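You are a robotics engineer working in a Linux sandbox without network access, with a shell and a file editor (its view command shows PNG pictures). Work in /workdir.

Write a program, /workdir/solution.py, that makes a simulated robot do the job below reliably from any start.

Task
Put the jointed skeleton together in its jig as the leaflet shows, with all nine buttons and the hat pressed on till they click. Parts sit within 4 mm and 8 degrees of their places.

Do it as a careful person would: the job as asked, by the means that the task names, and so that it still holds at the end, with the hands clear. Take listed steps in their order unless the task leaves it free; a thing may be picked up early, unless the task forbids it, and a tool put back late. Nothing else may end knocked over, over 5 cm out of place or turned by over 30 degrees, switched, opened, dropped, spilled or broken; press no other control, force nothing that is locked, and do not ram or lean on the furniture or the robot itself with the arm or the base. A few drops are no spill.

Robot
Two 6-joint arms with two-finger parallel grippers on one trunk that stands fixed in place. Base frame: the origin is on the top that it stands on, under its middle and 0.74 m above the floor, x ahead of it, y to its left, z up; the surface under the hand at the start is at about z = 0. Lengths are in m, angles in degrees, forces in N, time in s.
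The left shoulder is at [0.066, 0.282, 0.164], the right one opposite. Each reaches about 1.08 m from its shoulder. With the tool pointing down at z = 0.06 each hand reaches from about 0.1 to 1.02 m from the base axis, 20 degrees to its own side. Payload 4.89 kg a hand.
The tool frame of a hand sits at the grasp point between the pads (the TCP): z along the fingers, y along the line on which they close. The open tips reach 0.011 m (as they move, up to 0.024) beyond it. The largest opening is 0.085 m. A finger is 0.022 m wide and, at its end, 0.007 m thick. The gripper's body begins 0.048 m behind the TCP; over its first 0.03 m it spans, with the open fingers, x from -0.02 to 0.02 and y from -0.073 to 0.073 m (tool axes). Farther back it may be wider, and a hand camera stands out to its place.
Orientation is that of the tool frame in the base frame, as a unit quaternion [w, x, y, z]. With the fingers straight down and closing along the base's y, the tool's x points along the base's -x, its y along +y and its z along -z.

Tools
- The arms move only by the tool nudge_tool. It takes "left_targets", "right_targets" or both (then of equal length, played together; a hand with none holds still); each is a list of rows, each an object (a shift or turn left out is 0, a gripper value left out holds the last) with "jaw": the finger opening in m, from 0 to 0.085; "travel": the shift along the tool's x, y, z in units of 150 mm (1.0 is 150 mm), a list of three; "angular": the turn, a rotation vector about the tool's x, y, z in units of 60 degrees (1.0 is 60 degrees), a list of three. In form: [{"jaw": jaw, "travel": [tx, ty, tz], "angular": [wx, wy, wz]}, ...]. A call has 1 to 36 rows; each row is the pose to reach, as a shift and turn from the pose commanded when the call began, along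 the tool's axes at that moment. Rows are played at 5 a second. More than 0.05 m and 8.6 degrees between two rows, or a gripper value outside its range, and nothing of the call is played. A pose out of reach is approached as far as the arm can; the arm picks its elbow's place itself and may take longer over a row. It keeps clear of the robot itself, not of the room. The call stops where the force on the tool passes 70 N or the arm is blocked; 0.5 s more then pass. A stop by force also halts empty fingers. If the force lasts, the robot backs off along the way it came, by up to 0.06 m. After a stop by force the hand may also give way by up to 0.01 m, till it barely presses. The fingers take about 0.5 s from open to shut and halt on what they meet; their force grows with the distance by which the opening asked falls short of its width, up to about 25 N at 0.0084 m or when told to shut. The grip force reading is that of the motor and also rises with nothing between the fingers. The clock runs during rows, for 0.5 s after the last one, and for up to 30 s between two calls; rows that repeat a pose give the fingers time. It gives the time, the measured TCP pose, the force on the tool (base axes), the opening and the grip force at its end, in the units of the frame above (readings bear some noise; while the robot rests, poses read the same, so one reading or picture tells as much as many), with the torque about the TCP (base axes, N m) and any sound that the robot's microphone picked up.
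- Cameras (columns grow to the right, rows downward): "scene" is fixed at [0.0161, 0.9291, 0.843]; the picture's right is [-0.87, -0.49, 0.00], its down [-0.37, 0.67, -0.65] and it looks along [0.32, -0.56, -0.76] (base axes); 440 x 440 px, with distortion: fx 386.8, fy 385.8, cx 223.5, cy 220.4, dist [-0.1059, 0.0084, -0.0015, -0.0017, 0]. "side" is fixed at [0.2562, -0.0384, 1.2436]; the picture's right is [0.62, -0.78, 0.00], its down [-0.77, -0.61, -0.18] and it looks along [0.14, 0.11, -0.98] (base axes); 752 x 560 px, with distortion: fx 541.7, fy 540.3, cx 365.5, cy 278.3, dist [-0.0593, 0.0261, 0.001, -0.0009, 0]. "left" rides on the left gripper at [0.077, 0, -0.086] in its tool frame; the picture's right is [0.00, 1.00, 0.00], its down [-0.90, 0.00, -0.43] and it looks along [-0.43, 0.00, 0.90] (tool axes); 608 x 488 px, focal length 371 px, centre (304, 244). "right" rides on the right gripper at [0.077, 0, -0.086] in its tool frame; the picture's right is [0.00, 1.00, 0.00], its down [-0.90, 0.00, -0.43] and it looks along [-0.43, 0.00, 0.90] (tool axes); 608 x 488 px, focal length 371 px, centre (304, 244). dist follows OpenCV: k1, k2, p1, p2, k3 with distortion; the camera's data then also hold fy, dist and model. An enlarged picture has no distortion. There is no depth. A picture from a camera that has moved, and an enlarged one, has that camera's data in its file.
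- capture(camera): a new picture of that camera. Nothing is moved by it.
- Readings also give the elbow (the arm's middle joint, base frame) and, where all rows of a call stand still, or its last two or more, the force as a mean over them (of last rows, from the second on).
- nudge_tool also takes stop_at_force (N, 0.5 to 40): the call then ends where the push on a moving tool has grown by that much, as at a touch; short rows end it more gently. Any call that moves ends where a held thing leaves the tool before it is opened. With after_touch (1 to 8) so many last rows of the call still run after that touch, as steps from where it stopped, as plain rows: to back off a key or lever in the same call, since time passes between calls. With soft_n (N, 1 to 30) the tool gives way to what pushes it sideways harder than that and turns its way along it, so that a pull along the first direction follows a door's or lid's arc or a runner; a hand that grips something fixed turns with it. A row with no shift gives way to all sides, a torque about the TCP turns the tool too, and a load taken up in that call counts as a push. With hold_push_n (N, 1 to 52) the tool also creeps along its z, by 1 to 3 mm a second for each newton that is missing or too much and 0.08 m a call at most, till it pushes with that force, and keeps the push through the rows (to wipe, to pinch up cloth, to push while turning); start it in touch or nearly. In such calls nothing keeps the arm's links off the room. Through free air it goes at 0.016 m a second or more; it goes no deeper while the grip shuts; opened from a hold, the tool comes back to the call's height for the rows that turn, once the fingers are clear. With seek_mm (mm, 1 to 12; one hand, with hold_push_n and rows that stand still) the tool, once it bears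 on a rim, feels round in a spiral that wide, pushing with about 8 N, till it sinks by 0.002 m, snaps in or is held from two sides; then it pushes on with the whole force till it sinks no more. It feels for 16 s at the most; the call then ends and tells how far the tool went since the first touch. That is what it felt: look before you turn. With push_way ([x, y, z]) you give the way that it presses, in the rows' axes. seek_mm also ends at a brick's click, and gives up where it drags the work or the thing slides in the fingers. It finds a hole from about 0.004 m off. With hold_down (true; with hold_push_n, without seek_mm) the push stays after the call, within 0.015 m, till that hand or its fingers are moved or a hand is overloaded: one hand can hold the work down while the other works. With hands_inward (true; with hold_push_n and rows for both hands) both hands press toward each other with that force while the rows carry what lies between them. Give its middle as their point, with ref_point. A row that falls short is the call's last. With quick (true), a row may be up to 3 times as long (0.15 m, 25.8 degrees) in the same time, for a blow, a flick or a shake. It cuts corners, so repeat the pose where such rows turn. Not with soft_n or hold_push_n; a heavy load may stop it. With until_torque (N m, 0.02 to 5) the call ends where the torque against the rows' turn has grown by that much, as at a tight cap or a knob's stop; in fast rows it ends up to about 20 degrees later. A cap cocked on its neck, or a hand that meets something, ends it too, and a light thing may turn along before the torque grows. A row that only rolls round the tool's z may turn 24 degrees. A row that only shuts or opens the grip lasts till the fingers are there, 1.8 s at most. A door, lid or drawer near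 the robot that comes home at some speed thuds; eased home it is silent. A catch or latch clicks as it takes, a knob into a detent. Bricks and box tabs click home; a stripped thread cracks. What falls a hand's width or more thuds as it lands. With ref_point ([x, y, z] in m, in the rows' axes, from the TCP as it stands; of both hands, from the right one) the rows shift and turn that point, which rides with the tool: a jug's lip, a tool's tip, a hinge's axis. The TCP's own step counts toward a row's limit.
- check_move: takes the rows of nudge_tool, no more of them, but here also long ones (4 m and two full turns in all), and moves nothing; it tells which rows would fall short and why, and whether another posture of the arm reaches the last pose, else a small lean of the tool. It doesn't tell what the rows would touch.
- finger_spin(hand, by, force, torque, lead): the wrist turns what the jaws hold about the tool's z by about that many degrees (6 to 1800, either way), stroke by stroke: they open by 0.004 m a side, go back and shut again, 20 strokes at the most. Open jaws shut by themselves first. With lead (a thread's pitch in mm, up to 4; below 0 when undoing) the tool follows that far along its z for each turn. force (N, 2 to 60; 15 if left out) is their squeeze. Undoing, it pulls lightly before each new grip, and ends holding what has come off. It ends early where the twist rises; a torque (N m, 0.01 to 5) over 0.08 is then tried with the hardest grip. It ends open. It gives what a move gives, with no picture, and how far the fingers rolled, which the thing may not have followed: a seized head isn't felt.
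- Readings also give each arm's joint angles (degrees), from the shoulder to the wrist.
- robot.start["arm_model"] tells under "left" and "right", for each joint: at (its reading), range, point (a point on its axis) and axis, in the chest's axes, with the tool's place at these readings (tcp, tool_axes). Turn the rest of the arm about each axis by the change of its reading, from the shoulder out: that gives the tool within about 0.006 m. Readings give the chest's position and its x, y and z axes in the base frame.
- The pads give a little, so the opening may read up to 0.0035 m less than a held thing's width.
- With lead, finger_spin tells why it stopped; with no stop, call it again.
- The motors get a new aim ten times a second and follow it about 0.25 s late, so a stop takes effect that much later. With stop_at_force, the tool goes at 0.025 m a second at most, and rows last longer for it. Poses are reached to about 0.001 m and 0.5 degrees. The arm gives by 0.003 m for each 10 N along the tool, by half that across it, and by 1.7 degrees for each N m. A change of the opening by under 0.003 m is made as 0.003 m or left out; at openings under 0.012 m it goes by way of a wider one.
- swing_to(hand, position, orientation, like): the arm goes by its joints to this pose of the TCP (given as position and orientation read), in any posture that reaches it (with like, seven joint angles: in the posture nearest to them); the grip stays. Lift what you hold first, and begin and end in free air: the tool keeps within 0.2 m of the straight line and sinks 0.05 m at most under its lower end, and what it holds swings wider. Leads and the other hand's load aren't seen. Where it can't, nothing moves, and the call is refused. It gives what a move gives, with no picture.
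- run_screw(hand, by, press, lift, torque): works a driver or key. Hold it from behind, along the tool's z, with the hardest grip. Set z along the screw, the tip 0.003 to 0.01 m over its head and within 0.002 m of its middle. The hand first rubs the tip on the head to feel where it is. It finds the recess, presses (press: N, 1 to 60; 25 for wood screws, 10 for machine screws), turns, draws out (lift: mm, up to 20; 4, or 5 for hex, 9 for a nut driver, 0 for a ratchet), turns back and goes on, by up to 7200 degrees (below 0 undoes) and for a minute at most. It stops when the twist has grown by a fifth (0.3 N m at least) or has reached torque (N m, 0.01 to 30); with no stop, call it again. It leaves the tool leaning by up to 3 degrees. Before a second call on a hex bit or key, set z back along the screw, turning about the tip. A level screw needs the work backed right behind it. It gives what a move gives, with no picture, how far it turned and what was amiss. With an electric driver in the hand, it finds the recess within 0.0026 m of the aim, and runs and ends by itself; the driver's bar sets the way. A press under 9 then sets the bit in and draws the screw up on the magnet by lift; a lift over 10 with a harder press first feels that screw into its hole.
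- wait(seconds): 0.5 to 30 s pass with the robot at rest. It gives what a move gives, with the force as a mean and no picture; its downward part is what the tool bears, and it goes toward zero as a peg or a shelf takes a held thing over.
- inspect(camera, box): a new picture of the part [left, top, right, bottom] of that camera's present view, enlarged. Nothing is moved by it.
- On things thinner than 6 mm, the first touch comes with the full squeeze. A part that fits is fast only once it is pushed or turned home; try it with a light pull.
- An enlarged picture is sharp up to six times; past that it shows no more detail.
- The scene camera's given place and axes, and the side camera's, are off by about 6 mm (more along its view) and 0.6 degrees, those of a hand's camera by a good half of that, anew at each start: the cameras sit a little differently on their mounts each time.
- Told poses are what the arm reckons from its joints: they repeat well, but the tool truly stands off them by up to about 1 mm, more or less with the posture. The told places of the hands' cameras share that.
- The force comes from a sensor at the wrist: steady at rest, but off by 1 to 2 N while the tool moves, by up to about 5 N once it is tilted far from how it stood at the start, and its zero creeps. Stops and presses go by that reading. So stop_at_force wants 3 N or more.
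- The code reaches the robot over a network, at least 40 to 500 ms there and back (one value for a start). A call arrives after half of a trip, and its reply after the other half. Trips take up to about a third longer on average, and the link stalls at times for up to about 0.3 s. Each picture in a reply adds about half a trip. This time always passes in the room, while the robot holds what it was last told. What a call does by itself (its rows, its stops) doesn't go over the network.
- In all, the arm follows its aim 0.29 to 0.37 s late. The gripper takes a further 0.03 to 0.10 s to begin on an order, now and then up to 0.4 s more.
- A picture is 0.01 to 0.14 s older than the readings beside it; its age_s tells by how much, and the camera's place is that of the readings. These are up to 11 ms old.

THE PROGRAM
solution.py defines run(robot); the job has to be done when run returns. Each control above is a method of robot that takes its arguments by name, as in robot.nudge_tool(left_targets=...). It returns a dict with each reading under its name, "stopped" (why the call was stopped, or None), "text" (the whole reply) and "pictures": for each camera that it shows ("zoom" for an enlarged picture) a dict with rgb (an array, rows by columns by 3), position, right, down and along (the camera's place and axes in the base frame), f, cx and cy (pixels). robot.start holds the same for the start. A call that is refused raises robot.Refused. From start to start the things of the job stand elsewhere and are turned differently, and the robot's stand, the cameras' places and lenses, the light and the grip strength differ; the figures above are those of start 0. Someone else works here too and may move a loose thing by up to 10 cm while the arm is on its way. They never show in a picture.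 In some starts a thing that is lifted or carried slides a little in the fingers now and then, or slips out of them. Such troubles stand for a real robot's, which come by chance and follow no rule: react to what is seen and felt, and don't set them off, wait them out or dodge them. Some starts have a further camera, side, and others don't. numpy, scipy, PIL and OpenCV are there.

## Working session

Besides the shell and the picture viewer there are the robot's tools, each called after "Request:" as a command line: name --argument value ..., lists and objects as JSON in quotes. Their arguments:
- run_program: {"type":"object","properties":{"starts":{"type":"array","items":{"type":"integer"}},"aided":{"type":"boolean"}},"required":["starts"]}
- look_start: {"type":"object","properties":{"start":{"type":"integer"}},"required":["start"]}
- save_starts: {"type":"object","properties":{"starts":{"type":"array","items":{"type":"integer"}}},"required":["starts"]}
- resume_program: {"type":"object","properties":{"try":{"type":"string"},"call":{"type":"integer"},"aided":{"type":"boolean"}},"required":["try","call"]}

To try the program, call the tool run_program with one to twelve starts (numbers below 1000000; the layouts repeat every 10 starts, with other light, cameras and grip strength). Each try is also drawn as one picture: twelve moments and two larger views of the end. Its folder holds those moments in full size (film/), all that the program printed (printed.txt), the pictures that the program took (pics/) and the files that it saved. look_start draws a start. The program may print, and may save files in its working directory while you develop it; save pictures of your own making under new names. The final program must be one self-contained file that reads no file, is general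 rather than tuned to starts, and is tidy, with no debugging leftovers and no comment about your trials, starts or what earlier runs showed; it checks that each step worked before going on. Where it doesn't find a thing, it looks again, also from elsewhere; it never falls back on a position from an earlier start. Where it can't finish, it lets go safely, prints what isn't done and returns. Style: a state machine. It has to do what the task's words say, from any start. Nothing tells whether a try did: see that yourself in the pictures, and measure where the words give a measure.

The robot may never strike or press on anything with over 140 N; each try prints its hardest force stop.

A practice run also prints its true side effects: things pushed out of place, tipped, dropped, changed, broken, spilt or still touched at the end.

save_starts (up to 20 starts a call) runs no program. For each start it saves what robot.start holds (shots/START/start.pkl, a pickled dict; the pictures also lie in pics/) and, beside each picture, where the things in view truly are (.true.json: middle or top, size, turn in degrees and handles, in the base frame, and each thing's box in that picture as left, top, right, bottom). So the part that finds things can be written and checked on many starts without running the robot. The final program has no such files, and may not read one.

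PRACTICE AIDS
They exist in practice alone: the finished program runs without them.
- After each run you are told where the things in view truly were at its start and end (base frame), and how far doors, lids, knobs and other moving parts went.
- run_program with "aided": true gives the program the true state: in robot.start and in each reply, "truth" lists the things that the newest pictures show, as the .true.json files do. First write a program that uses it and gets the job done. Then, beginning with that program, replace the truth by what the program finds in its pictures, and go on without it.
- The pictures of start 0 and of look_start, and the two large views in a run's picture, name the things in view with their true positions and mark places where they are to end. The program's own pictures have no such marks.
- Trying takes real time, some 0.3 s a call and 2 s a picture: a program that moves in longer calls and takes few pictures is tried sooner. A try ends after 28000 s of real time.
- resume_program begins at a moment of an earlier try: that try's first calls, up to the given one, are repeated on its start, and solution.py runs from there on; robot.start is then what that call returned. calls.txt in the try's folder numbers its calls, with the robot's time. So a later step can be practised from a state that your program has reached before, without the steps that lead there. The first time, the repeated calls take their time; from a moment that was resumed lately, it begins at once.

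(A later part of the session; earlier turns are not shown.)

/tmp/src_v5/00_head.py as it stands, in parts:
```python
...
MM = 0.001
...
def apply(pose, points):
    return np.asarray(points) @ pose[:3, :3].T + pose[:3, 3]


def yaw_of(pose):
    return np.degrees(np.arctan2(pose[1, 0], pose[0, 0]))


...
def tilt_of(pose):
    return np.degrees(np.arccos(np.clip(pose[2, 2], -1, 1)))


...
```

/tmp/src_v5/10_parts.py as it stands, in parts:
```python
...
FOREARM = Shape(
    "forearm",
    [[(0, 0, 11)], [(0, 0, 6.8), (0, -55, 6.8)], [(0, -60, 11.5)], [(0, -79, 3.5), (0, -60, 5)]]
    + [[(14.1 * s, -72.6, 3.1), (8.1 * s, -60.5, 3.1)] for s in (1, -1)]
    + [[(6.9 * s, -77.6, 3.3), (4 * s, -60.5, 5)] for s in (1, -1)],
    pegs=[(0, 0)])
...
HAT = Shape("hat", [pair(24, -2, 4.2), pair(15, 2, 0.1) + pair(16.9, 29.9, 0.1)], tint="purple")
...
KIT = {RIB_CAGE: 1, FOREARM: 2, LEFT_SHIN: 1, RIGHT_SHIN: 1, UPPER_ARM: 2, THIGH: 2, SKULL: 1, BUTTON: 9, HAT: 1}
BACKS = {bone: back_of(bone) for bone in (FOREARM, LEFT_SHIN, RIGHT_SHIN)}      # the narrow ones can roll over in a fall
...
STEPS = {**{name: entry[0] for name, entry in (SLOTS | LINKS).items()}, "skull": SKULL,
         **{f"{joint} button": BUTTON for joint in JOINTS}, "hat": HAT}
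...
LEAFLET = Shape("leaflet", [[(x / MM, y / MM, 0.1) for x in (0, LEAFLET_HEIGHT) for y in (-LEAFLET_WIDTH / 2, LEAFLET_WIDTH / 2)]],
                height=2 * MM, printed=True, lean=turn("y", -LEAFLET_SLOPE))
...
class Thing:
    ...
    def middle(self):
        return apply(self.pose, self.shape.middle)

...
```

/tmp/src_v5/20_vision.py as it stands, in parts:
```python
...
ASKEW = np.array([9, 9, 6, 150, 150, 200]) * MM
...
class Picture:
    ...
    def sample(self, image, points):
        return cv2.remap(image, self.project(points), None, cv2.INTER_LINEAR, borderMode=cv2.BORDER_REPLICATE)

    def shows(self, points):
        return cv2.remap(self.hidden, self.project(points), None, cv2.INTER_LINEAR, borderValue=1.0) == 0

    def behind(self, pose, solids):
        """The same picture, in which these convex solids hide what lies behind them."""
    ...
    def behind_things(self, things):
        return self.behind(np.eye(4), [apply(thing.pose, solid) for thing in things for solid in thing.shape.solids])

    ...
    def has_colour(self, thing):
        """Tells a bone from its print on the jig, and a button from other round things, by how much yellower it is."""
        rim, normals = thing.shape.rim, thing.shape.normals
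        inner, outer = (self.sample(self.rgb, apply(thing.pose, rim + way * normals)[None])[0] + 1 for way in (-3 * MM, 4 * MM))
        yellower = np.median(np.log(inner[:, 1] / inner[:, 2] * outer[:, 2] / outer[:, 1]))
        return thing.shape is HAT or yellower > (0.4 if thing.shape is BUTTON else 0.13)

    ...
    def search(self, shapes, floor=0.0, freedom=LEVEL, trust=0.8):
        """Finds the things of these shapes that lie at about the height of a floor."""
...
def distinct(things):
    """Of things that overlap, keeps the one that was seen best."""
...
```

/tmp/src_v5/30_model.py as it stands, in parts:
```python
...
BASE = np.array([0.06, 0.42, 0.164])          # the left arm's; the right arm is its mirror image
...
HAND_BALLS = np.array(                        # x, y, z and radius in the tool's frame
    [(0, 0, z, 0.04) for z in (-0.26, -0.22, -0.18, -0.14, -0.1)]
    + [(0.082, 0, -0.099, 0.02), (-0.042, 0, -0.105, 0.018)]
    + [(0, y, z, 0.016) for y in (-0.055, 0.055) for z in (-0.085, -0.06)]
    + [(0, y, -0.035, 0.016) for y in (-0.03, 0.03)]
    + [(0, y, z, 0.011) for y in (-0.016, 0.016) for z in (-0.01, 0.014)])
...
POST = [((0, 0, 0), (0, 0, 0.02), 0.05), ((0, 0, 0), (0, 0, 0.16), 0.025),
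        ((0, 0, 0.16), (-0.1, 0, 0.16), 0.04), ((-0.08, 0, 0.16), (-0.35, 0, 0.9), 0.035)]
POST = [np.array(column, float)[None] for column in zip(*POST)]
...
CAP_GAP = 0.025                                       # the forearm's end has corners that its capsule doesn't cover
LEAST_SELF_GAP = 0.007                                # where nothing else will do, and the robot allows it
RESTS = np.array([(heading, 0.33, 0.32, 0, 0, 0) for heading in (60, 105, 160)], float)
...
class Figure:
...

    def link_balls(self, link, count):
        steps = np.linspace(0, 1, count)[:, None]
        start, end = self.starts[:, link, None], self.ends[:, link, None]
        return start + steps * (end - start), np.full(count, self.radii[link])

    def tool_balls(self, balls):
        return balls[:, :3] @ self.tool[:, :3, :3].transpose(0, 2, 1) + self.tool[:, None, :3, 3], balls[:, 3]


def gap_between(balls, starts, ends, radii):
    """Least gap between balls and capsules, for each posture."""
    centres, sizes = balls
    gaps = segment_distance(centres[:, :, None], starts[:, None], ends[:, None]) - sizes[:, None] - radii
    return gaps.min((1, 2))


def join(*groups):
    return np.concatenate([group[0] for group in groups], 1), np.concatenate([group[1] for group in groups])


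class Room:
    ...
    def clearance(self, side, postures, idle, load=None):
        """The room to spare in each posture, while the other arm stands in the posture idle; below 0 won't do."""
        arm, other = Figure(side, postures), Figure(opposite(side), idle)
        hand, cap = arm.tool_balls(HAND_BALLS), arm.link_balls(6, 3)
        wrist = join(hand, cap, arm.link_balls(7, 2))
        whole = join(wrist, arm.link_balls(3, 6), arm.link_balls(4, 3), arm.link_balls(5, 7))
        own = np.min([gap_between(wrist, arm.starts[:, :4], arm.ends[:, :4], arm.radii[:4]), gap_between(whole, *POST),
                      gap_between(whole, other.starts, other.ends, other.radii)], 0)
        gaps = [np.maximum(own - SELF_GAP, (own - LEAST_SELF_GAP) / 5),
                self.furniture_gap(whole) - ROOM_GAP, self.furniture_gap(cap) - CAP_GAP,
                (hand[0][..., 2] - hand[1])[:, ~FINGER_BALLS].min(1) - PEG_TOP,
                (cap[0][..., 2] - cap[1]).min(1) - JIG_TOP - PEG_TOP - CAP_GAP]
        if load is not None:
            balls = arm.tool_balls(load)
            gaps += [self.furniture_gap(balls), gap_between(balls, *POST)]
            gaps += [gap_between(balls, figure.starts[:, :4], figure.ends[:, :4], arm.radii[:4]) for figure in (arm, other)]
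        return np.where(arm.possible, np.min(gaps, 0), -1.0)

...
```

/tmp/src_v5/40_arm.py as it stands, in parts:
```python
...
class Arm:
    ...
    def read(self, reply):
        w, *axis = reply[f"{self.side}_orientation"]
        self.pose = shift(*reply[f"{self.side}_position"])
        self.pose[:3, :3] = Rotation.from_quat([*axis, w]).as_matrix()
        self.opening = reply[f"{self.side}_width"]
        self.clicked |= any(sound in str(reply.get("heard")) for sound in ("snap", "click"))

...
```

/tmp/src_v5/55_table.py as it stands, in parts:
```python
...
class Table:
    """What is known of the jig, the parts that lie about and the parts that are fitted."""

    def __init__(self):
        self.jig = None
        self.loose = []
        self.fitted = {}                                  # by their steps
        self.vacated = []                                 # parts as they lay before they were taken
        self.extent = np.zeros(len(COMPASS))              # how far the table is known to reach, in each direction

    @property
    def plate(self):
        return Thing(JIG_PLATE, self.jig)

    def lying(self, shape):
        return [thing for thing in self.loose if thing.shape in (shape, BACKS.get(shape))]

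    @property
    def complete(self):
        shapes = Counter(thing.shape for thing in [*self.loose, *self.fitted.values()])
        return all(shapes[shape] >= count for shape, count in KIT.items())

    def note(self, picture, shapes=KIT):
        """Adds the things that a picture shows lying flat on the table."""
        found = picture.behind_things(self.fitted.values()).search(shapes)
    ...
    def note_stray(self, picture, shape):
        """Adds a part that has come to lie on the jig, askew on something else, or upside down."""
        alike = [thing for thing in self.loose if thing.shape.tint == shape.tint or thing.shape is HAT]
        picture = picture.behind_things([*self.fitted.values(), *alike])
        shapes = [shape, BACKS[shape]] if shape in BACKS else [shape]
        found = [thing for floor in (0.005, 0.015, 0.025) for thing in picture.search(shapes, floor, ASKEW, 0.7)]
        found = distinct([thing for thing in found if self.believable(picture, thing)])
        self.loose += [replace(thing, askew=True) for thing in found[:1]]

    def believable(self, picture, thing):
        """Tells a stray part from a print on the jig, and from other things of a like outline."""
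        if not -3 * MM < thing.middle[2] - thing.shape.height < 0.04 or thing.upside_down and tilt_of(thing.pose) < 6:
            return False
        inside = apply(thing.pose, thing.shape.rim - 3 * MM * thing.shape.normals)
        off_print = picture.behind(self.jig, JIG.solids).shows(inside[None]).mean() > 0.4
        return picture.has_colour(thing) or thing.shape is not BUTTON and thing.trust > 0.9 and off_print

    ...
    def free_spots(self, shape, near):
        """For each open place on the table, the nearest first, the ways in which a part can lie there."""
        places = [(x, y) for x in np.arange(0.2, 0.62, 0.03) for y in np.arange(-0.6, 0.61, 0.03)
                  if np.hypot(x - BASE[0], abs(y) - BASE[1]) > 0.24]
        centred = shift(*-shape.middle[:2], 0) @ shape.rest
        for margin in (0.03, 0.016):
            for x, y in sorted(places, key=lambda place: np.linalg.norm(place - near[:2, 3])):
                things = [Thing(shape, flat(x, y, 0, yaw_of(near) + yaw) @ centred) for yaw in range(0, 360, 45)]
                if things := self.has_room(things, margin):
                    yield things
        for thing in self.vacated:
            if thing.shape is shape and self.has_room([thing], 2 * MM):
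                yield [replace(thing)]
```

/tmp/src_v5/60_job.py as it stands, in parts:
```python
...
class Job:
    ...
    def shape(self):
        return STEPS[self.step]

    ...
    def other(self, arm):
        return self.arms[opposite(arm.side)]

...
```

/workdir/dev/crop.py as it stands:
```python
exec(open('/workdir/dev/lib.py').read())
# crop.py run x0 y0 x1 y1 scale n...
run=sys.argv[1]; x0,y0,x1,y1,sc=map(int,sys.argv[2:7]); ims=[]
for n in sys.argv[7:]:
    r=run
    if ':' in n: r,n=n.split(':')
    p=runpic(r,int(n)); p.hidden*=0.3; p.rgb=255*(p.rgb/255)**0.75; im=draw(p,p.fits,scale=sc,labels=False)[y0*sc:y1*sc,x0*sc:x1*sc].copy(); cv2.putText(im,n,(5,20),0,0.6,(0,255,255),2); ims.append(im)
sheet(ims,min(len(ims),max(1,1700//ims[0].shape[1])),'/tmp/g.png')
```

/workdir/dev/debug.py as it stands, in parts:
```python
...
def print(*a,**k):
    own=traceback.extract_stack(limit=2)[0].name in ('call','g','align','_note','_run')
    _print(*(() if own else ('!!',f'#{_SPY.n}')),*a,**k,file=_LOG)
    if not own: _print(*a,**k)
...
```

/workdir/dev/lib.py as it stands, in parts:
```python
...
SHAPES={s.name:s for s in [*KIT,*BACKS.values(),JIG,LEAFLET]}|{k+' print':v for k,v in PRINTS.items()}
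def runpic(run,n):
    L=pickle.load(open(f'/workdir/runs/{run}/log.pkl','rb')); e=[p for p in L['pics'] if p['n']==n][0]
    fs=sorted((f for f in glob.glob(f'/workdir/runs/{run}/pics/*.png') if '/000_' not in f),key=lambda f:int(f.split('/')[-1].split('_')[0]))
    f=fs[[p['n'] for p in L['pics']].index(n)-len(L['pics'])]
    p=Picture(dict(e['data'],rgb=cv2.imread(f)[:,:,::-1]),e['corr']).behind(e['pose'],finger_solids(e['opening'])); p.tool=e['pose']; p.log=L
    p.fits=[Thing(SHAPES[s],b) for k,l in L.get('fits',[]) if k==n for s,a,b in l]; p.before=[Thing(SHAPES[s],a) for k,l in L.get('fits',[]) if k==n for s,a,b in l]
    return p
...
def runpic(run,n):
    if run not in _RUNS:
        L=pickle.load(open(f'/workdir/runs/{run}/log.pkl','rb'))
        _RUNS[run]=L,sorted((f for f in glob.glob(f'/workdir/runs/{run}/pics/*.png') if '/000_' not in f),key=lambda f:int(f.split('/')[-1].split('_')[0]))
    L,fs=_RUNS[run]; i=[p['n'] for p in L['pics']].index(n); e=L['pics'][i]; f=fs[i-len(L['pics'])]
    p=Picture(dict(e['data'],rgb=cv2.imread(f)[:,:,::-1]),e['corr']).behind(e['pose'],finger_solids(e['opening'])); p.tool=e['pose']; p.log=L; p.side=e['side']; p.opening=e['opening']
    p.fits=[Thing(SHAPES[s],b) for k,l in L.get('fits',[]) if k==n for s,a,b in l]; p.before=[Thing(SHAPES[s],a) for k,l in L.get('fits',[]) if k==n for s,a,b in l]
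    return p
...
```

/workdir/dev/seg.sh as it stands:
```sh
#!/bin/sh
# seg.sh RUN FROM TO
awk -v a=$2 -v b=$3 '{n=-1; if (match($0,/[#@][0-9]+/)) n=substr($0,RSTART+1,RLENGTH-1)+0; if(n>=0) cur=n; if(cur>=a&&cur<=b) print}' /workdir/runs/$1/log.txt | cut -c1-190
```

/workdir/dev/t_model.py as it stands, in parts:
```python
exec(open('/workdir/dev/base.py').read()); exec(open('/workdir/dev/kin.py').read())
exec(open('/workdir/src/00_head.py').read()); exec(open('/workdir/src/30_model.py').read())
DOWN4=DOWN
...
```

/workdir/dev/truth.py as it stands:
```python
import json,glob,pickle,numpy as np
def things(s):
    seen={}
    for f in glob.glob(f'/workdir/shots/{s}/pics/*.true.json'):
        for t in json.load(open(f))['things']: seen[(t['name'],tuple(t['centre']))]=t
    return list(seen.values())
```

View /tmp/g.png

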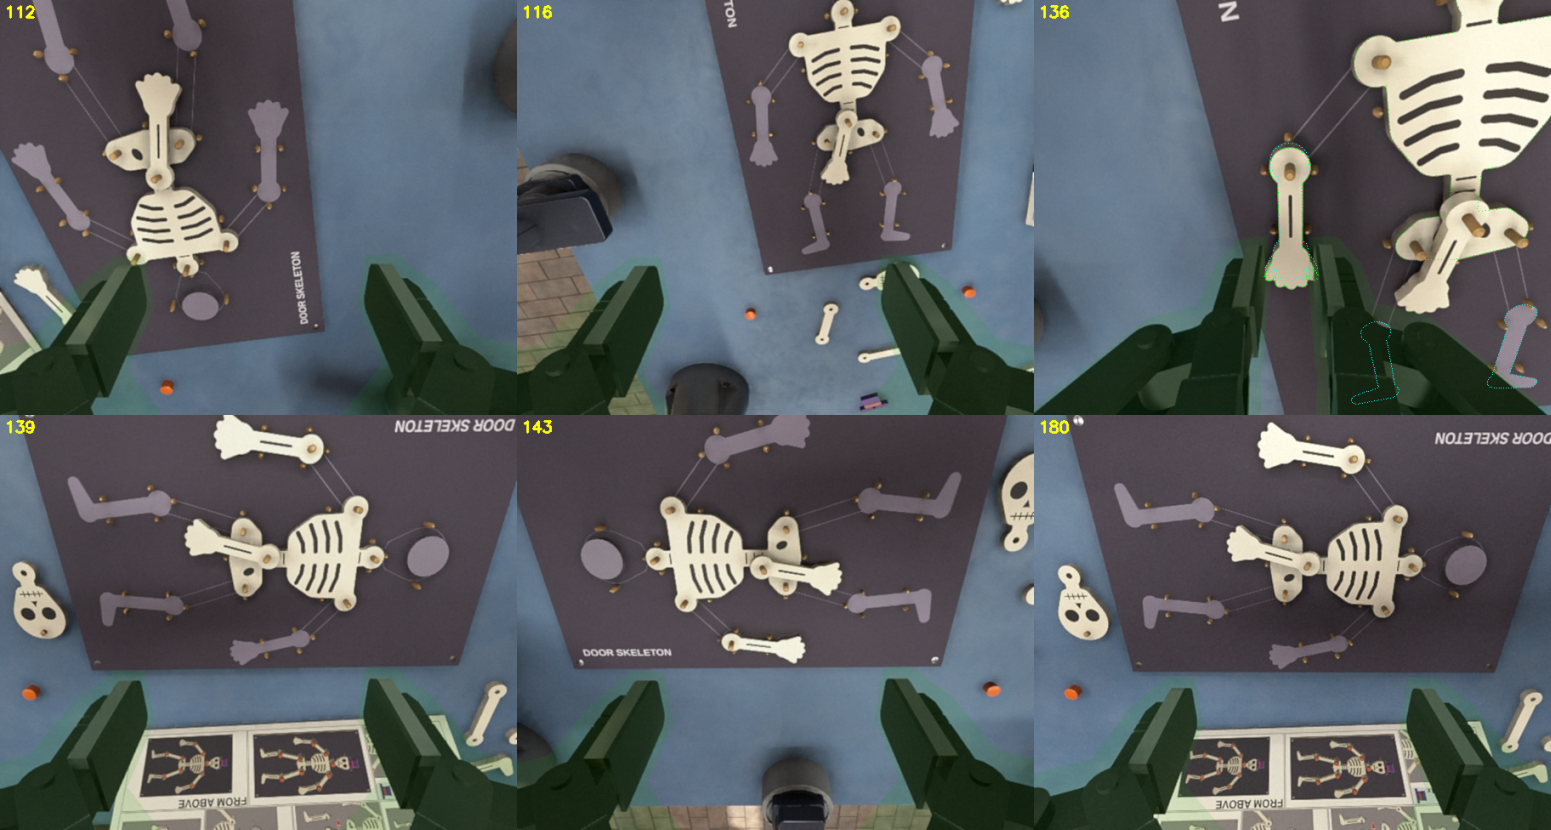

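```bash
cd /workdir; cat > /tmp/t.py <<'E'
exec(open('/workdir/dev/lib.py').read())
run='032_start79'
for n in (112,116,139,143,180,184):
    p=runpic(run,n); L=p.log; S=L['states'][max(k for k in L['states'] if k<=n)]
    T=Table(); T.jig=S['jig']; T.fitted={k:Thing(STEPS[k],v) for k,v in S['fitted'].items()}; T.loose=[Thing(SHAPES[a],b,*c) for a,b,*c in S['loose']]
    for name,q in (('masked',p.behind_things(T.fitted.values())),('open',p)):
        found=[(floor,t) for floor in (0.005,0.015,0.025) for t in q.search([FOREARM,BACKS[FOREARM]],floor,ASKEW,0.3)]
        for floor,t in found:
            if np.hypot(*(t.middle[:2]-(0.332,0.005)))<0.02:
                print(n,name,floor,t.shape.name[:7],(t.middle*1e3).round(1),'yaw %.0f tilt %.1f match %.2f share %.2f trust %.2f'%(yaw_of(t.pose),tilt_of(t.pose),t.match,t.share,t.trust),q.has_colour(t),T.believable(q,t))
E
python3 /tmp/t.py
```

```text
112 masked 0.005 forearm [331.2   5.4  26.9] yaw -14 tilt 9.4 match 0.94 share 0.56 trust 0.74 False False
112 masked 0.005 back of [331.2   5.4  26.9] yaw -14 tilt 9.4 match 0.94 share 0.56 trust 0.74 False False
112 masked 0.015 forearm [331.    5.4  27.7] yaw -14 tilt 8.6 match 0.94 share 0.56 trust 0.74 False False
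112 masked 0.015 back of [331.    5.4  27.8] yaw -14 tilt 8.6 match 0.94 share 0.56 trust 0.74 False False
112 masked 0.025 forearm [330.8   5.4  28.5] yaw -14 tilt 8.2 match 0.95 share 0.56 trust 0.75 False False
112 masked 0.025 back of [330.8   5.4  28.5] yaw -14 tilt 8.1 match 0.95 share 0.56 trust 0.75 False False
112 open 0.005 forearm [331.2   5.4  26.4] yaw -14 tilt 10.4 match 0.94 share 1.00 trust 0.94 False True
112 open 0.005 forearm [333.4  17.7  31.6] yaw 168 tilt 14.1 match 0.47 share 1.00 trust 0.47 False False
112 open 0.005 back of [331.2   5.4  26.4] yaw -14 tilt 10.4 match 0.94 share 1.00 trust 0.94 False True
112 open 0.005 back of [333.6  17.9  31. ] yaw 168 tilt 14.3 match 0.47 share 1.00 trust 0.47 False False
112 open 0.015 forearm [331.1   5.4  26.8] yaw -14 tilt 10.0 match 0.94 share 1.00 trust 0.94 False True
112 open 0.015 forearm [331.9  16.8  35.7] yaw 167 tilt 10.8 match 0.54 share 1.00 trust 0.54 False False
112 open 0.015 back of [331.1   5.4  26.8] yaw -14 tilt 9.9 match 0.94 share 1.00 trust 0.94 False True
112 open 0.015 back of [332.   16.9  35.5] yaw 167 tilt 11.0 match 0.54 share 1.00 trust 0.54 False False
112 open 0.025 forearm [331.    5.4  27.2] yaw -14 tilt 9.5 match 0.94 share 1.00 trust 0.94 False True
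112 open 0.025 forearm [330.9  16.3  38.8] yaw 167 tilt 8.6 match 0.52 share 1.00 trust 0.52 False False
112 open 0.025 back of [331.    5.4  27.3] yaw -14 tilt 9.4 match 0.94 share 1.00 trust 0.94 False True
112 open 0.025 back of [330.8  16.3  39.1] yaw 167 tilt 8.5 match 0.51 share 1.00 trust 0.51 False False
116 masked 0.005 forearm [331.8   6.5  24.9] yaw -14 tilt 7.3 match 0.93 share 0.57 trust 0.74 False False
116 masked 0.025 forearm [330.    9.2  35. ] yaw -13 tilt 10.8 match 0.92 share 0.57 trust 0.74 False False
116 open 0.005 forearm [331.7   5.4  23.7] yaw -13 tilt 9.1 match 0.87 share 1.00 trust 0.87 False False
116 open 0.005 back of [331.7   5.4  23.9] yaw -13 tilt 9.2 match 0.89 share 1.00 trust 0.89 False False
116 open 0.015 forearm [330.9   6.6  28.4] yaw -13 tilt 10.5 match 0.89 share 1.00 trust 0.89 False False
116 open 0.015 back of [330.8   6.7  28.5] yaw -13 tilt 10.6 match 0.90 share 1.00 trust 0.90 False False
116 open 0.025 forearm [330.2   7.7  32. ] yaw -13 tilt 11.6 match 0.88 share 1.00 trust 0.88 False False
116 open 0.025 back of [330.1   7.7  32.2] yaw -13 tilt 11.7 match 0.88 share 1.00 trust 0.88 False False
139 open 0.005 forearm [332.2   5.9  23.8] yaw -14 tilt 7.9 match 0.90 share 1.00 trust 0.90 False True
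139 open 0.005 back of [332.2   5.9  23.8] yaw -14 tilt 7.9 match 0.90 share 1.00 trust 0.90 False True
139 open 0.015 forearm [331.1   5.9  27.9] yaw -13 tilt 11.2 match 0.88 share 1.00 trust 0.88 False False
139 open 0.015 back of [331.1   5.9  28. ] yaw -13 tilt 11.2 match 0.87 share 1.00 trust 0.87 False False
139 open 0.025 forearm [330.7   6.   29.7] yaw -13 tilt 12.3 match 0.88 share 1.00 trust 0.88 False False
139 open 0.025 back of [330.6   6.   29.7] yaw -13 tilt 12.3 match 0.88 share 1.00 trust 0.88 False False
143 masked 0.005 forearm [331.5   6.7  25.3] yaw -13 tilt 9.5 match 0.95 share 0.63 trust 0.79 False False
143 masked 0.005 back of [331.5   6.7  25.2] yaw -13 tilt 9.5 match 0.95 share 0.63 trust 0.79 False False
143 masked 0.015 forearm [332.8   6.7  29.3] yaw -13 tilt 11.7 match 0.96 share 0.63 trust 0.80 False False
143 masked 0.015 back of [332.8   6.7  29.3] yaw -13 tilt 11.7 match 0.96 share 0.63 trust 0.80 False False
143 masked 0.025 forearm [333.6   6.7  31.8] yaw -14 tilt 13.0 match 0.97 share 0.63 trust 0.80 False False
143 masked 0.025 back of [333.6   6.7  31.8] yaw -14 tilt 13.0 match 0.97 share 0.63 trust 0.80 False False
143 open 0.005 forearm [331.2   6.7  24.3] yaw -13 tilt 8.8 match 0.92 share 1.00 trust 0.92 False True
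143 open 0.005 back of [331.2   6.7  24.3] yaw -13 tilt 8.8 match 0.92 share 1.00 trust 0.92 False True
143 open 0.015 forearm [332.4   6.7  28.2] yaw -13 tilt 11.0 match 0.97 share 1.00 trust 0.97 False True
143 open 0.015 back of [332.4   6.7  28.2] yaw -13 tilt 11.1 match 0.97 share 1.00 trust 0.97 False True
143 open 0.025 forearm [333.    6.7  30.1] yaw -14 tilt 12.0 match 0.97 share 1.00 trust 0.97 False True
143 open 0.025 back of [333.    6.7  30. ] yaw -14 tilt 12.0 match 0.97 share 1.00 trust 0.97 False True
180 open 0.005 forearm [332.    6.1  25.3] yaw -14 tilt 9.1 match 0.96 share 1.00 trust 0.96 False True
180 open 0.005 back of [332.    6.1  25.3] yaw -14 tilt 9.1 match 0.96 share 1.00 trust 0.96 False True
180 open 0.015 forearm [331.5   6.1  27. ] yaw -14 tilt 10.0 match 0.94 share 1.00 trust 0.94 False True
180 open 0.015 back of [331.5   6.1  27. ] yaw -14 tilt 10.1 match 0.93 share 1.00 trust 0.93 False True
180 open 0.025 forearm [331.2   6.1  28.3] yaw -14 tilt 11.1 match 0.92 share 1.00 trust 0.92 False True
180 open 0.025 back of [331.2   6.1  28.3] yaw -14 tilt 11.1 match 0.92 share 1.00 trust 0.92 False True
184 masked 0.005 forearm [331.6   7.3  24.6] yaw -13 tilt 9.1 match 0.95 share 0.63 trust 0.79 False False
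184 masked 0.005 back of [331.6   7.3  24.6] yaw -13 tilt 9.1 match 0.95 share 0.63 trust 0.79 False False
184 masked 0.015 forearm [332.7   7.4  27.8] yaw -13 tilt 10.8 match 0.95 share 0.63 trust 0.79 False False
184 masked 0.015 back of [332.7   7.4  27.8] yaw -13 tilt 10.8 match 0.95 share 0.63 trust 0.79 False False
184 masked 0.025 forearm [333.5   7.4  30.4] yaw -14 tilt 12.1 match 0.97 share 0.63 trust 0.81 False False
184 masked 0.025 back of [333.5   7.4  30.3] yaw -14 tilt 12.1 match 0.97 share 0.63 trust 0.81 False False
184 open 0.005 forearm [331.8   7.3  24.9] yaw -13 tilt 9.3 match 0.95 share 1.00 trust 0.95 False True
184 open 0.005 back of [331.8   7.3  24.9] yaw -13 tilt 9.3 match 0.95 share 1.00 trust 0.95 False True
184 open 0.015 forearm [332.5   7.3  27.3] yaw -13 tilt 10.6 match 0.95 share 1.00 trust 0.95 False True
184 open 0.015 back of [332.5   7.3  27.3] yaw -13 tilt 10.6 match 0.95 share 1.00 trust 0.95 False True
184 open 0.025 forearm [333.1   7.4  29. ] yaw -14 tilt 11.4 match 0.95 share 1.00 trust 0.95 False True
184 open 0.025 back of [333.1   7.4  29. ] yaw -14 tilt 11.4 match 0.95 share 1.00 trust 0.95 False True
```

```bash
cd /workdir; python3 - <<'E'
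import re
def sub(f,a,b):
    s=open(f).read(); assert s.count(a)==1,(f,a,s.count(a)); open(f,'w').write(s.replace(a,b))
sub('src/30_model.py','''        hand, cap = arm.tool_balls(HAND_BALLS), arm.link_balls(6, 3)
        wrist = join(hand, cap, arm.link_balls(7, 2))
        whole = join(wrist, arm.link_balls(3, 6), arm.link_balls(4, 3), arm.link_balls(5, 7))
        own = np.min([gap_between(wrist, arm.starts[:, :4], arm.ends[:, :4], arm.radii[:4]), gap_between(whole, *POST),
                      gap_between(whole, other.starts, other.ends, other.radii)], 0)
''','''        hand, cap = arm.tool_balls(HAND_BALLS), arm.link_balls(6, 3)
        wrist = join(cap, arm.link_balls(7, 2))
        whole = join(hand, wrist, arm.link_balls(3, 6), arm.link_balls(4, 3), arm.link_balls(5, 7))
        own = np.min([gap_between(hand, *arm.shoulder), gap_between(wrist, *arm.shoulder) - WRIST_GAP,
                      gap_between(whole, *POST), gap_between(whole, other.starts, other.ends, other.radii)], 0)
''')
sub('src/30_model.py','''            gaps += [gap_between(balls, figure.starts[:, :4], figure.ends[:, :4], arm.radii[:4]) for figure in (arm, other)]
''','''            gaps += [gap_between(balls, *figure.shoulder) for figure in (arm, other)]
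''')
sub('src/30_model.py','''    def link_balls(self, link, count):
''','''    @property
    def shoulder(self):
        """The capsules from the foot up to the upper arm."""
        return self.starts[:, :4], self.ends[:, :4], self.radii[:4]

    def link_balls(self, link, count):
''')
sub('src/30_model.py','''LEAST_SELF_GAP = 0.007 ''','''WRIST_GAP = 0.013                                     # the robot keeps so much more between a wrist and its shoulder
LEAST_SELF_GAP = 0.007 ''')
sub('src/55_table.py','''                  if np.hypot(x - BASE[0], abs(y) - BASE[1]) > 0.24]
''','''                  if np.hypot(x - BASE[0], abs(y) - BASE[1]) > 0.25
                  and all(np.linalg.norm(thing.middle[:2] - (x, y)) > 0.04 for thing in self.vacated if thing.shape is shape)]
''')
sub('src/55_table.py','''        alike = [thing for thing in self.loose if thing.shape.tint == shape.tint or thing.shape is HAT]
        picture = picture.behind_things([*self.fitted.values(), *alike])
        shapes = [shape, BACKS[shape]] if shape in BACKS else [shape]
        found = [thing for floor in (0.005, 0.015, 0.025) for thing in picture.search(shapes, floor, ASKEW, 0.7)]
        found = distinct([thing for thing in found if self.believable(picture, thing)])
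        self.loose += [replace(thing, askew=True) for thing in found[:1]]
''','''        shapes = [shape, BACKS[shape]] if shape in BACKS else [shape]
        alike = [thing for thing in (*self.loose, *self.fitted.values()) if thing.shape.tint in (shape.tint, HAT.tint)]
        same = [thing for thing in alike if thing.shape in shapes]
        for known, trust in [(alike, 0.7), (same, 0.88)][:1 + (shape.tint == "pale")]:
            masked = picture.behind_things(known)
            found = [thing for floor in (0.005, 0.015, 0.025) for thing in masked.search(shapes, floor, ASKEW, trust)]
            for thing in distinct([thing for thing in found if self.believable(masked, thing)]):
                self.loose.append(replace(thing, askew=True))
                return
''')
sub('src/20_vision.py','''        inner, outer = (self.sample(self.rgb, apply(thing.pose, rim + way * normals)[None])[0] + 1 for way in (-3 * MM, 4 * MM))
        yellower = np.median(np.log(inner[:, 1] / inner[:, 2] * outer[:, 2] / outer[:, 1]))
''','''        rings = np.array([apply(thing.pose, rim + way * normals) for way in (-3 * MM, 4 * MM)])
        inner, outer = self.sample(self.rgb, rings)[:, self.shows(rings).all(0)] + 1
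        yellower = np.median(np.log(inner[:, 1] / inner[:, 2] * outer[:, 2] / outer[:, 1])) if len(inner) else 0
''')
E
ls dev; cat dev/t_stray*.py 2>/dev/null | head -40
```

```text
base.py
crop.py
debug.py
fit2.py
fitcoll.py
fitshape.py
grid.py
kin.py
lib.py
meas.py
mkresume.py
ortho.py
polar.py
seg.sh
show.py
t_btn.py
t_btn2.py
t_model.py
t_plan.py
t_probe.py
t_sight.py
t_survey.py
t_tint.py
truth.py
```

```bash
cd /workdir; cat > dev/t_stray.py <<'E'
exec(open('/workdir/dev/lib.py').read())
cv2.setNumThreads(1)
def table(p,n):
    L=p.log; S=L['states'][max(k for k in L['states'] if k<=n)]
    T=Table(); T.jig=S['jig']; T.fitted={k:Thing(STEPS[k],v) for k,v in S['fitted'].items()}; T.loose=[Thing(SHAPES[a],b,*c) for a,b,*c in S['loose']]
    return T,p.behind(S['leaflet'],LEAFLET.solids)
if __name__=='__main__':
  for run in sys.argv[1:]:
    ns=[int(m.group(1)) for l in open(f'/workdir/runs/{run}/log.txt') for m in [re.search(r'#(\d+) measure ->',l)] if m]
    if run=='032_start79': ns=[112,116,139,143,180]
    for n in ns[:6]:
        p=runpic(run,n); t0=time.time(); out=[]
        for shape in KIT:
            T,q=table(p,n); k=len(T.loose)
            if sum(t.shape is shape for t in T.fitted.values())==KIT[shape]: continue
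            T.note_stray(q,shape)
            for t in T.loose[k:]: out.append(f'{t.shape.name} {(t.middle*1e3).round()} tilt {tilt_of(t.pose):.0f} m{t.match:.2f} s{t.share:.2f}')
        print(run,n,f'{time.time()-t0:.0f}s',out,flush=True)
E
(OMP_NUM_THREADS=1 timeout 1500 python3 dev/t_stray.py 032_start79 032_start70 032_start72 032_start76 032_start78 > /tmp/stray1.txt 2>&1 &) ; (OMP_NUM_THREADS=1 timeout 900 python3 dev/t_plan.py known > /tmp/plan.txt 2>&1 &); dev/seg.sh 032_start71 367 434
```

```text
  #367 look_nearby -> choose
[633.5s @367 695s] skull: right at (426.9,-582.6,0.1 y-132.6 t0.0) offers=3 lean=0 w=22 idle=60.0 cost=6.4
    pic#370 approach/skull: d=[ 0.16 -0.18 -0.  ] rot=[-0.    0.   -0.06] match=1.00 share=0.60
    pic#370 approach/skull: d=[ 0.64 -0.18 -0.76] rot=[-0.04  0.42 -0.04] match=1.00 share=0.59
    #373 r n=5 [6] -> p=[ 427.  -582.6   25.8] F=[0.3, -0.2, 0.2] w=0.0289  
       short 0.5 side [ 0.18 -0.26]
    pic#379 fit_or_askew/skull: d=[ 4.68 -0.34 -0.18] rot=[ 0.05 -0.44  0.5 ] match=0.85 share=0.27
    pic#379 fit_or_askew/skull: d=[ 0.75 -0.38  0.31] rot=[0.09 2.53 0.44] match=0.95 share=0.27
    pic#379 sight/assembly: d=[0.22 0.1  0.06] rot=[-0.01 -0.02  0.01] match=1.00 share=0.31
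    #384 r n=10 [7] -> p=[295.4 -50.5  55.3] F=[-0.1, -0.1, 0.4] w=0.022  STOP
       short 14.6 side [0.18 0.48]
!! #384 skull: the part doesn't go down on its seat
  #386 recover -> carry
    pic#389 fit_or_askew/skull: d=[-0.74 -0.56 -0.04] rot=[-0.01  0.02  0.22] match=0.41 share=0.28
    pic#389 fit_or_askew/skull: d=[-0.15 -1.39 -4.36] rot=[-3.9  -4.83  2.13] match=0.49 share=0.26
    pic#389 sight/assembly: d=[-0.05 -0.14  0.14] rot=[ 0.01 -0.03 -0.01] match=1.00 share=0.30
    #394 r n=10 [7] -> p=[294.3 -52.   55.5] F=[0.1, 0.1, 1.3] w=0.022  STOP
       short 14.9 side [-0.72 -0.4 ]
!! #394 skull: the part doesn't go down on its seat
  #396 recover -> carry
    pic#399 fit_or_askew/skull: d=[ 0.56  0.06 -0.01] rot=[0.   0.01 0.1 ] match=0.42 share=0.27
    pic#399 fit_or_askew/skull: d=[-2.32  0.04  3.58] rot=[ 1.54 10.37 -0.11] match=0.44 share=0.27
    pic#399 sight/assembly: d=[ 0.19 -0.03  0.2 ] rot=[ 0.   -0.03 -0.  ] match=1.00 share=0.30
    #401 r n=10 [7] -> p=[294.6 -51.7  55.4] F=[0.6, -0.5, 1.0] w=0.022  STOP
       short 14.9 side [ 0.26 -0.14]
!! #401 skull: the part doesn't go down on its seat
  #403 recover -> set_aside
    #407 r n=12 [3] -> p=[290.1 121.4  24.8] F=[-0.1, -0.5, 1.3] w=0.022  STOP
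       short 7.0 side [-0.38  0.37]
  #409 set_aside -> choose
    pic#412 remeasure/assembly: d=[-0.02 -0.07 -0.19] rot=[-0.02 -0.05  0.03] match=0.96 share=0.83
  #412 measure -> choose
[694.8s @412 759s] skull: right at (290.2,117.0,0.0 y0.3 t0.0) offers=3 lean=0 w=22 idle=60.0 cost=1.3
    pic#415 approach/skull: d=[ 4.17  0.18 -0.05] rot=[-0.    0.    0.47] match=1.00 share=1.00
    pic#415 approach/skull: d=[ 4.18  0.19 -0.07] rot=[ 0.09 -0.05  0.48] match=1.00 share=1.00
    #421 r n=5 [6] -> p=[290.5 121.3  25.3] F=[0.4, -0.3, -0.1] w=0.0289  
       short -0.0 side [-0.13 -0.43]
    pic#426 fit_or_askew/skull: d=[-0.02 -0.11 -0.18] rot=[ 0.04 -0.29 -0.54] match=0.93 share=0.81
    pic#426 fit_or_askew/skull: d=[ 0.02 -0.09 -0.25] rot=[ 0.15 -0.5  -0.58] match=0.94 share=0.81
    pic#426 sight/assembly: d=[-0.41  0.08  0.07] rot=[0.03 0.01 0.01] match=0.99 share=0.16
    #428 r n=10 [7] -> p=[295.4 -55.4  42.3] F=[0.1, -0.3, 0.7] w=0.022  STOP
       short 2.4 side [0.18 0.26]
    pic#431 check/assembly: d=[-0.38 -0.3   0.1 ] rot=[0.05 0.   0.21] match=0.98 share=0.26
    pic#431 check/skull: d=[ 0.48 -0.05 -0.58] rot=[-0.03  0.4  -0.43] match=0.99 share=1.00
    pic#431 check/skull: d=[ 0.39 -0.05 -0.04] rot=[ 0.    0.   -0.44] match=0.99 share=1.00
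    pic#434 remeasure/assembly: d=[-0.13  0.06 -0.03] rot=[ 0.   -0.01  0.18] match=0.97 share=0.82
  #434 measure -> choose
[727.4s @434 786s] neck button: right at (427.4,-464.8,0.0 y0.0 t0.0) offers=3 lean=0 w=16 idle=60.0 cost=0.4
```

```bash
cd /workdir; python3 dev/crop.py 032_start71 200 150 420 400 3 379 389; dev/seg.sh 032_start76 0 2000 | grep -n "right thigh" | head -12
```

```text
131:[535.0s @288 608s] right thigh: left at (405.4,-211.5,0.1 y174.1 t0.0) offers=3 lean=0 w=14 idle=60.0 cost=0.9
141:!! #307 right thigh: the part doesn't go down on its seat
148:!! #317 right thigh: the part doesn't go down on its seat
155:!! #327 right thigh: the part doesn't go down on its seat
162:[606.3s @338 673s] right thigh: left at (380.0,-180.0,0.0 y-117.8 t0.0) offers=3 lean=0 w=14 idle=60.0 cost=1.5
172:!! #358 right thigh: the part doesn't go down on its seat
```

View /tmp/g.png

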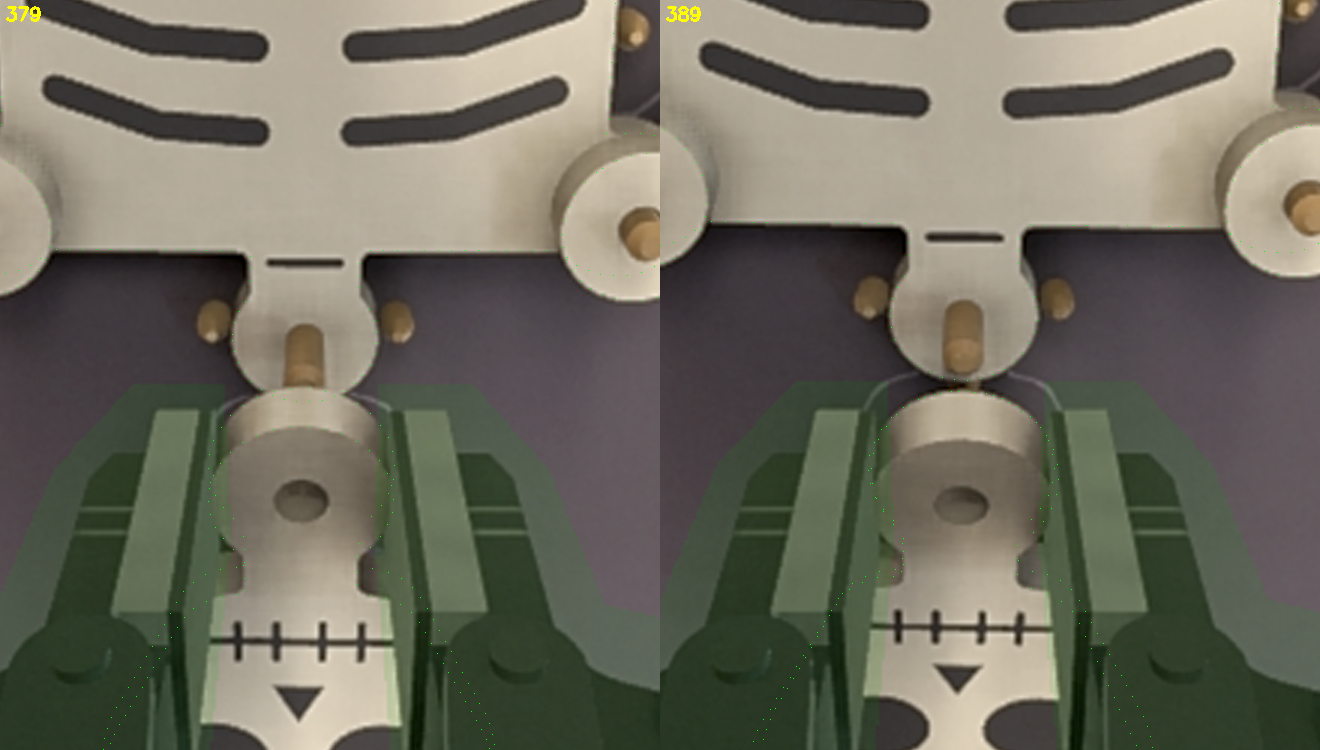

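```bash
cd /workdir; cat dev/t_sight.py; dev/seg.sh 032_start76 285 375; cat /tmp/stray1.txt /tmp/plan.txt | cut -c1-260
```

```text
exec(open('/workdir/dev/lib.py').read())
R21=['021_start%d'%s for s in range(50,60)]
rows={}
for run,n,l in cases(R21+R19+sys.argv[1:],'sight/(?!assembly)'):
    p=runpic(run,n); b=p.before[0]
    if (run,n) in rows: continue
    held=p.fit(b.shape,b.pose,np.array([2,2,0.3,1,1,0.1] if b.shape is BUTTON else [3,3,0.4,8,8,20])*MM,3*MM)
    free=p.fit(b.shape,b.pose,ASKEW,5*MM)
    d=(held.middle-b.middle)@p.tool[:3,:3]*1e3
    rows[run,n]=(b.shape.name,held.match,free.match,tilt_of(free.pose),d,(free.middle-b.middle)@p.tool[:3,:3]*1e3)
for name in dict.fromkeys(r[0] for r in rows.values()):
    R=[r for r in rows.values() if r[0]==name]; print(name,len(R),np.percentile([r[1] for r in R],[0,10,50]).round(2),'tilt',np.percentile([r[3] for r in R],[50,90,100]).round(1))
for k,r in rows.items():
    if r[1]<0.92 or abs(r[4][0])>1.8: print(k,r[0],'held %.2f free %.2f tilt %.1f'%r[1:4],r[4].round(1),r[5].round(1))
    pic#288 check/assembly: d=[-2.07  0.07  0.48] rot=[-0.07  0.11 -0.04] match=0.68 share=0.46
    pic#288 check/thigh: d=[ 0.01 -0.35 -1.16] rot=[0.42 0.46 0.19] match=0.96 share=0.96
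    pic#288 check/thigh: d=[-0.41 -0.36 -0.04] rot=[ 0.   -0.    0.21] match=0.96 share=0.96
[535.0s @288 608s] right thigh: left at (405.4,-211.5,0.1 y174.1 t0.0) offers=3 lean=0 w=14 idle=60.0 cost=0.9
    pic#291 approach/thigh: d=[-0.36 -0.82 -0.1 ] rot=[0.   0.   0.05] match=1.00 share=0.94
    pic#291 approach/thigh: d=[ 0.   -0.78 -1.34] rot=[0.11 0.87 0.08] match=1.00 share=0.94
    #297 l n=5 [6] -> p=[ 403.8 -212.2   24.6] F=[-0.6, -0.2, 0.8] w=0.0203  
       short -0.7 side [0.46 0.69]
    pic#302 fit_or_askew/thigh: d=[-0.49  0.07 -0.31] rot=[ 0.04 -0.29  0.13] match=0.99 share=0.42
    pic#302 fit_or_askew/thigh: d=[-0.27  0.1  -0.75] rot=[ 0.36 -0.06  0.1 ] match=0.96 share=0.42
    pic#302 sight/assembly: d=[-1.75 -0.87 -0.16] rot=[-0.1   0.12  0.03] match=0.74 share=0.42
    #307 l n=10 [7] -> p=[386.8  26.6  54.4] F=[-0.8, -0.1, 1.4] w=0.0136  STOP
       short 15.0 side [ 0.26 -0.53]
!! #307 right thigh: the part doesn't go down on its seat
  #309 recover -> carry
    pic#312 fit_or_askew/thigh: d=[ 0.24 -0.45  0.02] rot=[ 0.03  0.19 -0.01] match=0.98 share=0.42
    pic#312 fit_or_askew/thigh: d=[ 0.36 -0.43 -0.21] rot=[ 0.26  0.33 -0.04] match=0.95 share=0.42
    pic#312 sight/assembly: d=[-1.67 -1.01 -0.11] rot=[-0.09  0.09  0.07] match=0.78 share=0.42
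    #317 l n=10 [7] -> p=[386.8  26.6  53.9] F=[-0.6, -0.3, 0.6] w=0.0136  STOP
       short 14.5 side [ 0.24 -0.05]
!! #317 right thigh: the part doesn't go down on its seat
  #319 recover -> carry
    pic#322 fit_or_askew/thigh: d=[ 0.42  0.12 -0.22] rot=[ 0.01 -0.57 -0.1 ] match=0.98 share=0.43
    pic#322 fit_or_askew/thigh: d=[ 0.45  0.13 -0.21] rot=[ 0.08 -0.63 -0.1 ] match=0.96 share=0.43
    pic#322 sight/assembly: d=[-1.42 -0.84  0.51] rot=[-0.15  0.02  0.05] match=0.82 share=0.42
    #327 l n=10 [7] -> p=[387.   26.2  54. ] F=[-0.9, -0.1, 1.7] w=0.0136  STOP
       short 15.4 side [-0.63 -0.48]
!! #327 right thigh: the part doesn't go down on its seat
  #329 recover -> set_aside
    #333 l n=11 [3] -> p=[ 381.1 -180.3   24.9] F=[-0.4, 0.0, 1.4] w=0.0136  STOP
       short 8.7 side [ 0.27 -0.02]
  #335 set_aside -> choose
    pic#338 remeasure/assembly: d=[ 0.48 -2.31  0.45] rot=[-0.09 -0.07 -0.02] match=0.91 share=0.87
  #338 measure -> choose
[606.3s @338 673s] right thigh: left at (380.0,-180.0,0.0 y-117.8 t0.0) offers=3 lean=0 w=14 idle=60.0 cost=1.5
    pic#342 approach/thigh: d=[ 0.47  0.25 -0.14] rot=[ 0.    0.   -0.01] match=1.00 share=1.00
    pic#342 approach/thigh: d=[ 0.85  0.26 -1.41] rot=[ 0.02  0.82 -0.01] match=1.00 share=1.00
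    #348 l n=5 [6] -> p=[ 380.4 -180.1   25.3] F=[-0.5, 0.0, 1.6] w=0.0208  
       short -0.0 side [0.07 0.34]
    pic#353 fit_or_askew/thigh: d=[-1.8   0.11 -0.27] rot=[ 0.03 -0.06  0.12] match=0.96 share=0.42
    pic#353 fit_or_askew/thigh: d=[-1.57  0.14 -0.75] rot=[0.31 0.22 0.09] match=0.95 share=0.42
    pic#353 sight/assembly: d=[-2.22 -1.05  0.14] rot=[-0.1   0.05  0.  ] match=0.97 share=0.42
    #358 l n=10 [7] -> p=[386.6  28.6  54.3] F=[-0.3, -0.2, 0.7] w=0.0136  STOP
       short 14.5 side [ 0.1  -0.01]
!! #358 right thigh: the part doesn't go down on its seat
  #360 recover -> carry
    pic#363 fit_or_askew/thigh: d=[-0.02 -0.22  0.03] rot=[ 0.03  0.72 -0.1 ] match=0.99 share=0.41
    pic#363 fit_or_askew/thigh: d=[ 0.28 -0.2  -0.61] rot=[ 0.26  1.12 -0.14] match=0.97 share=0.41
    pic#363 sight/assembly: d=[-1.92 -1.07  0.13] rot=[-0.02  0.    0.01] match=0.94 share=0.42
    #366 l n=10 [7] -> p=[385.3  28.5  42.1] F=[-1.5, 0.9, 6.5] w=0.0136  
       short 2.4 side [ 0.17 -0.32]
    pic#370 check/assembly: d=[-1.64 -1.14  0.02] rot=[-0.2  -0.04 -0.01] match=0.91 share=0.50
    pic#370 check/thigh: d=[ 0.15 -0.41 -1.3 ] rot=[-0.12  0.94  0.1 ] match=0.95 share=0.96
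    pic#370 check/thigh: d=[-0.24 -0.4   0.01] rot=[0.   0.   0.13] match=0.94 share=0.96
    pic#373 remeasure/assembly: d=[ 0.56 -2.08  0.39] rot=[-0.   -0.06 -0.16] match=0.97 share=0.84
  #373 measure -> choose
[654.0s @373 717s] skull: left at (539.4,-209.3,0.1 y-63.5 t0.0) offers=3 lean=0 w=22 idle=60.0 cost=1.1
032_start79 112 29s ['forearm [331.   5.  29.] tilt 8 m0.95 s0.56']
019_start0 The skeleton is put together.
    18s rows 1124 high 0.08 right forearm@[0.14 0.62]l l15 c12*; right knee button@[ 0.09 -0.32]l l15 c26*; hat@[ 0.16 -0.33]l l0 c10
019_start22 The skeleton is put together.
    11s rows 1070 high 0.08 skull@[ 0.17 -0.1 ]r l0 c9*
```

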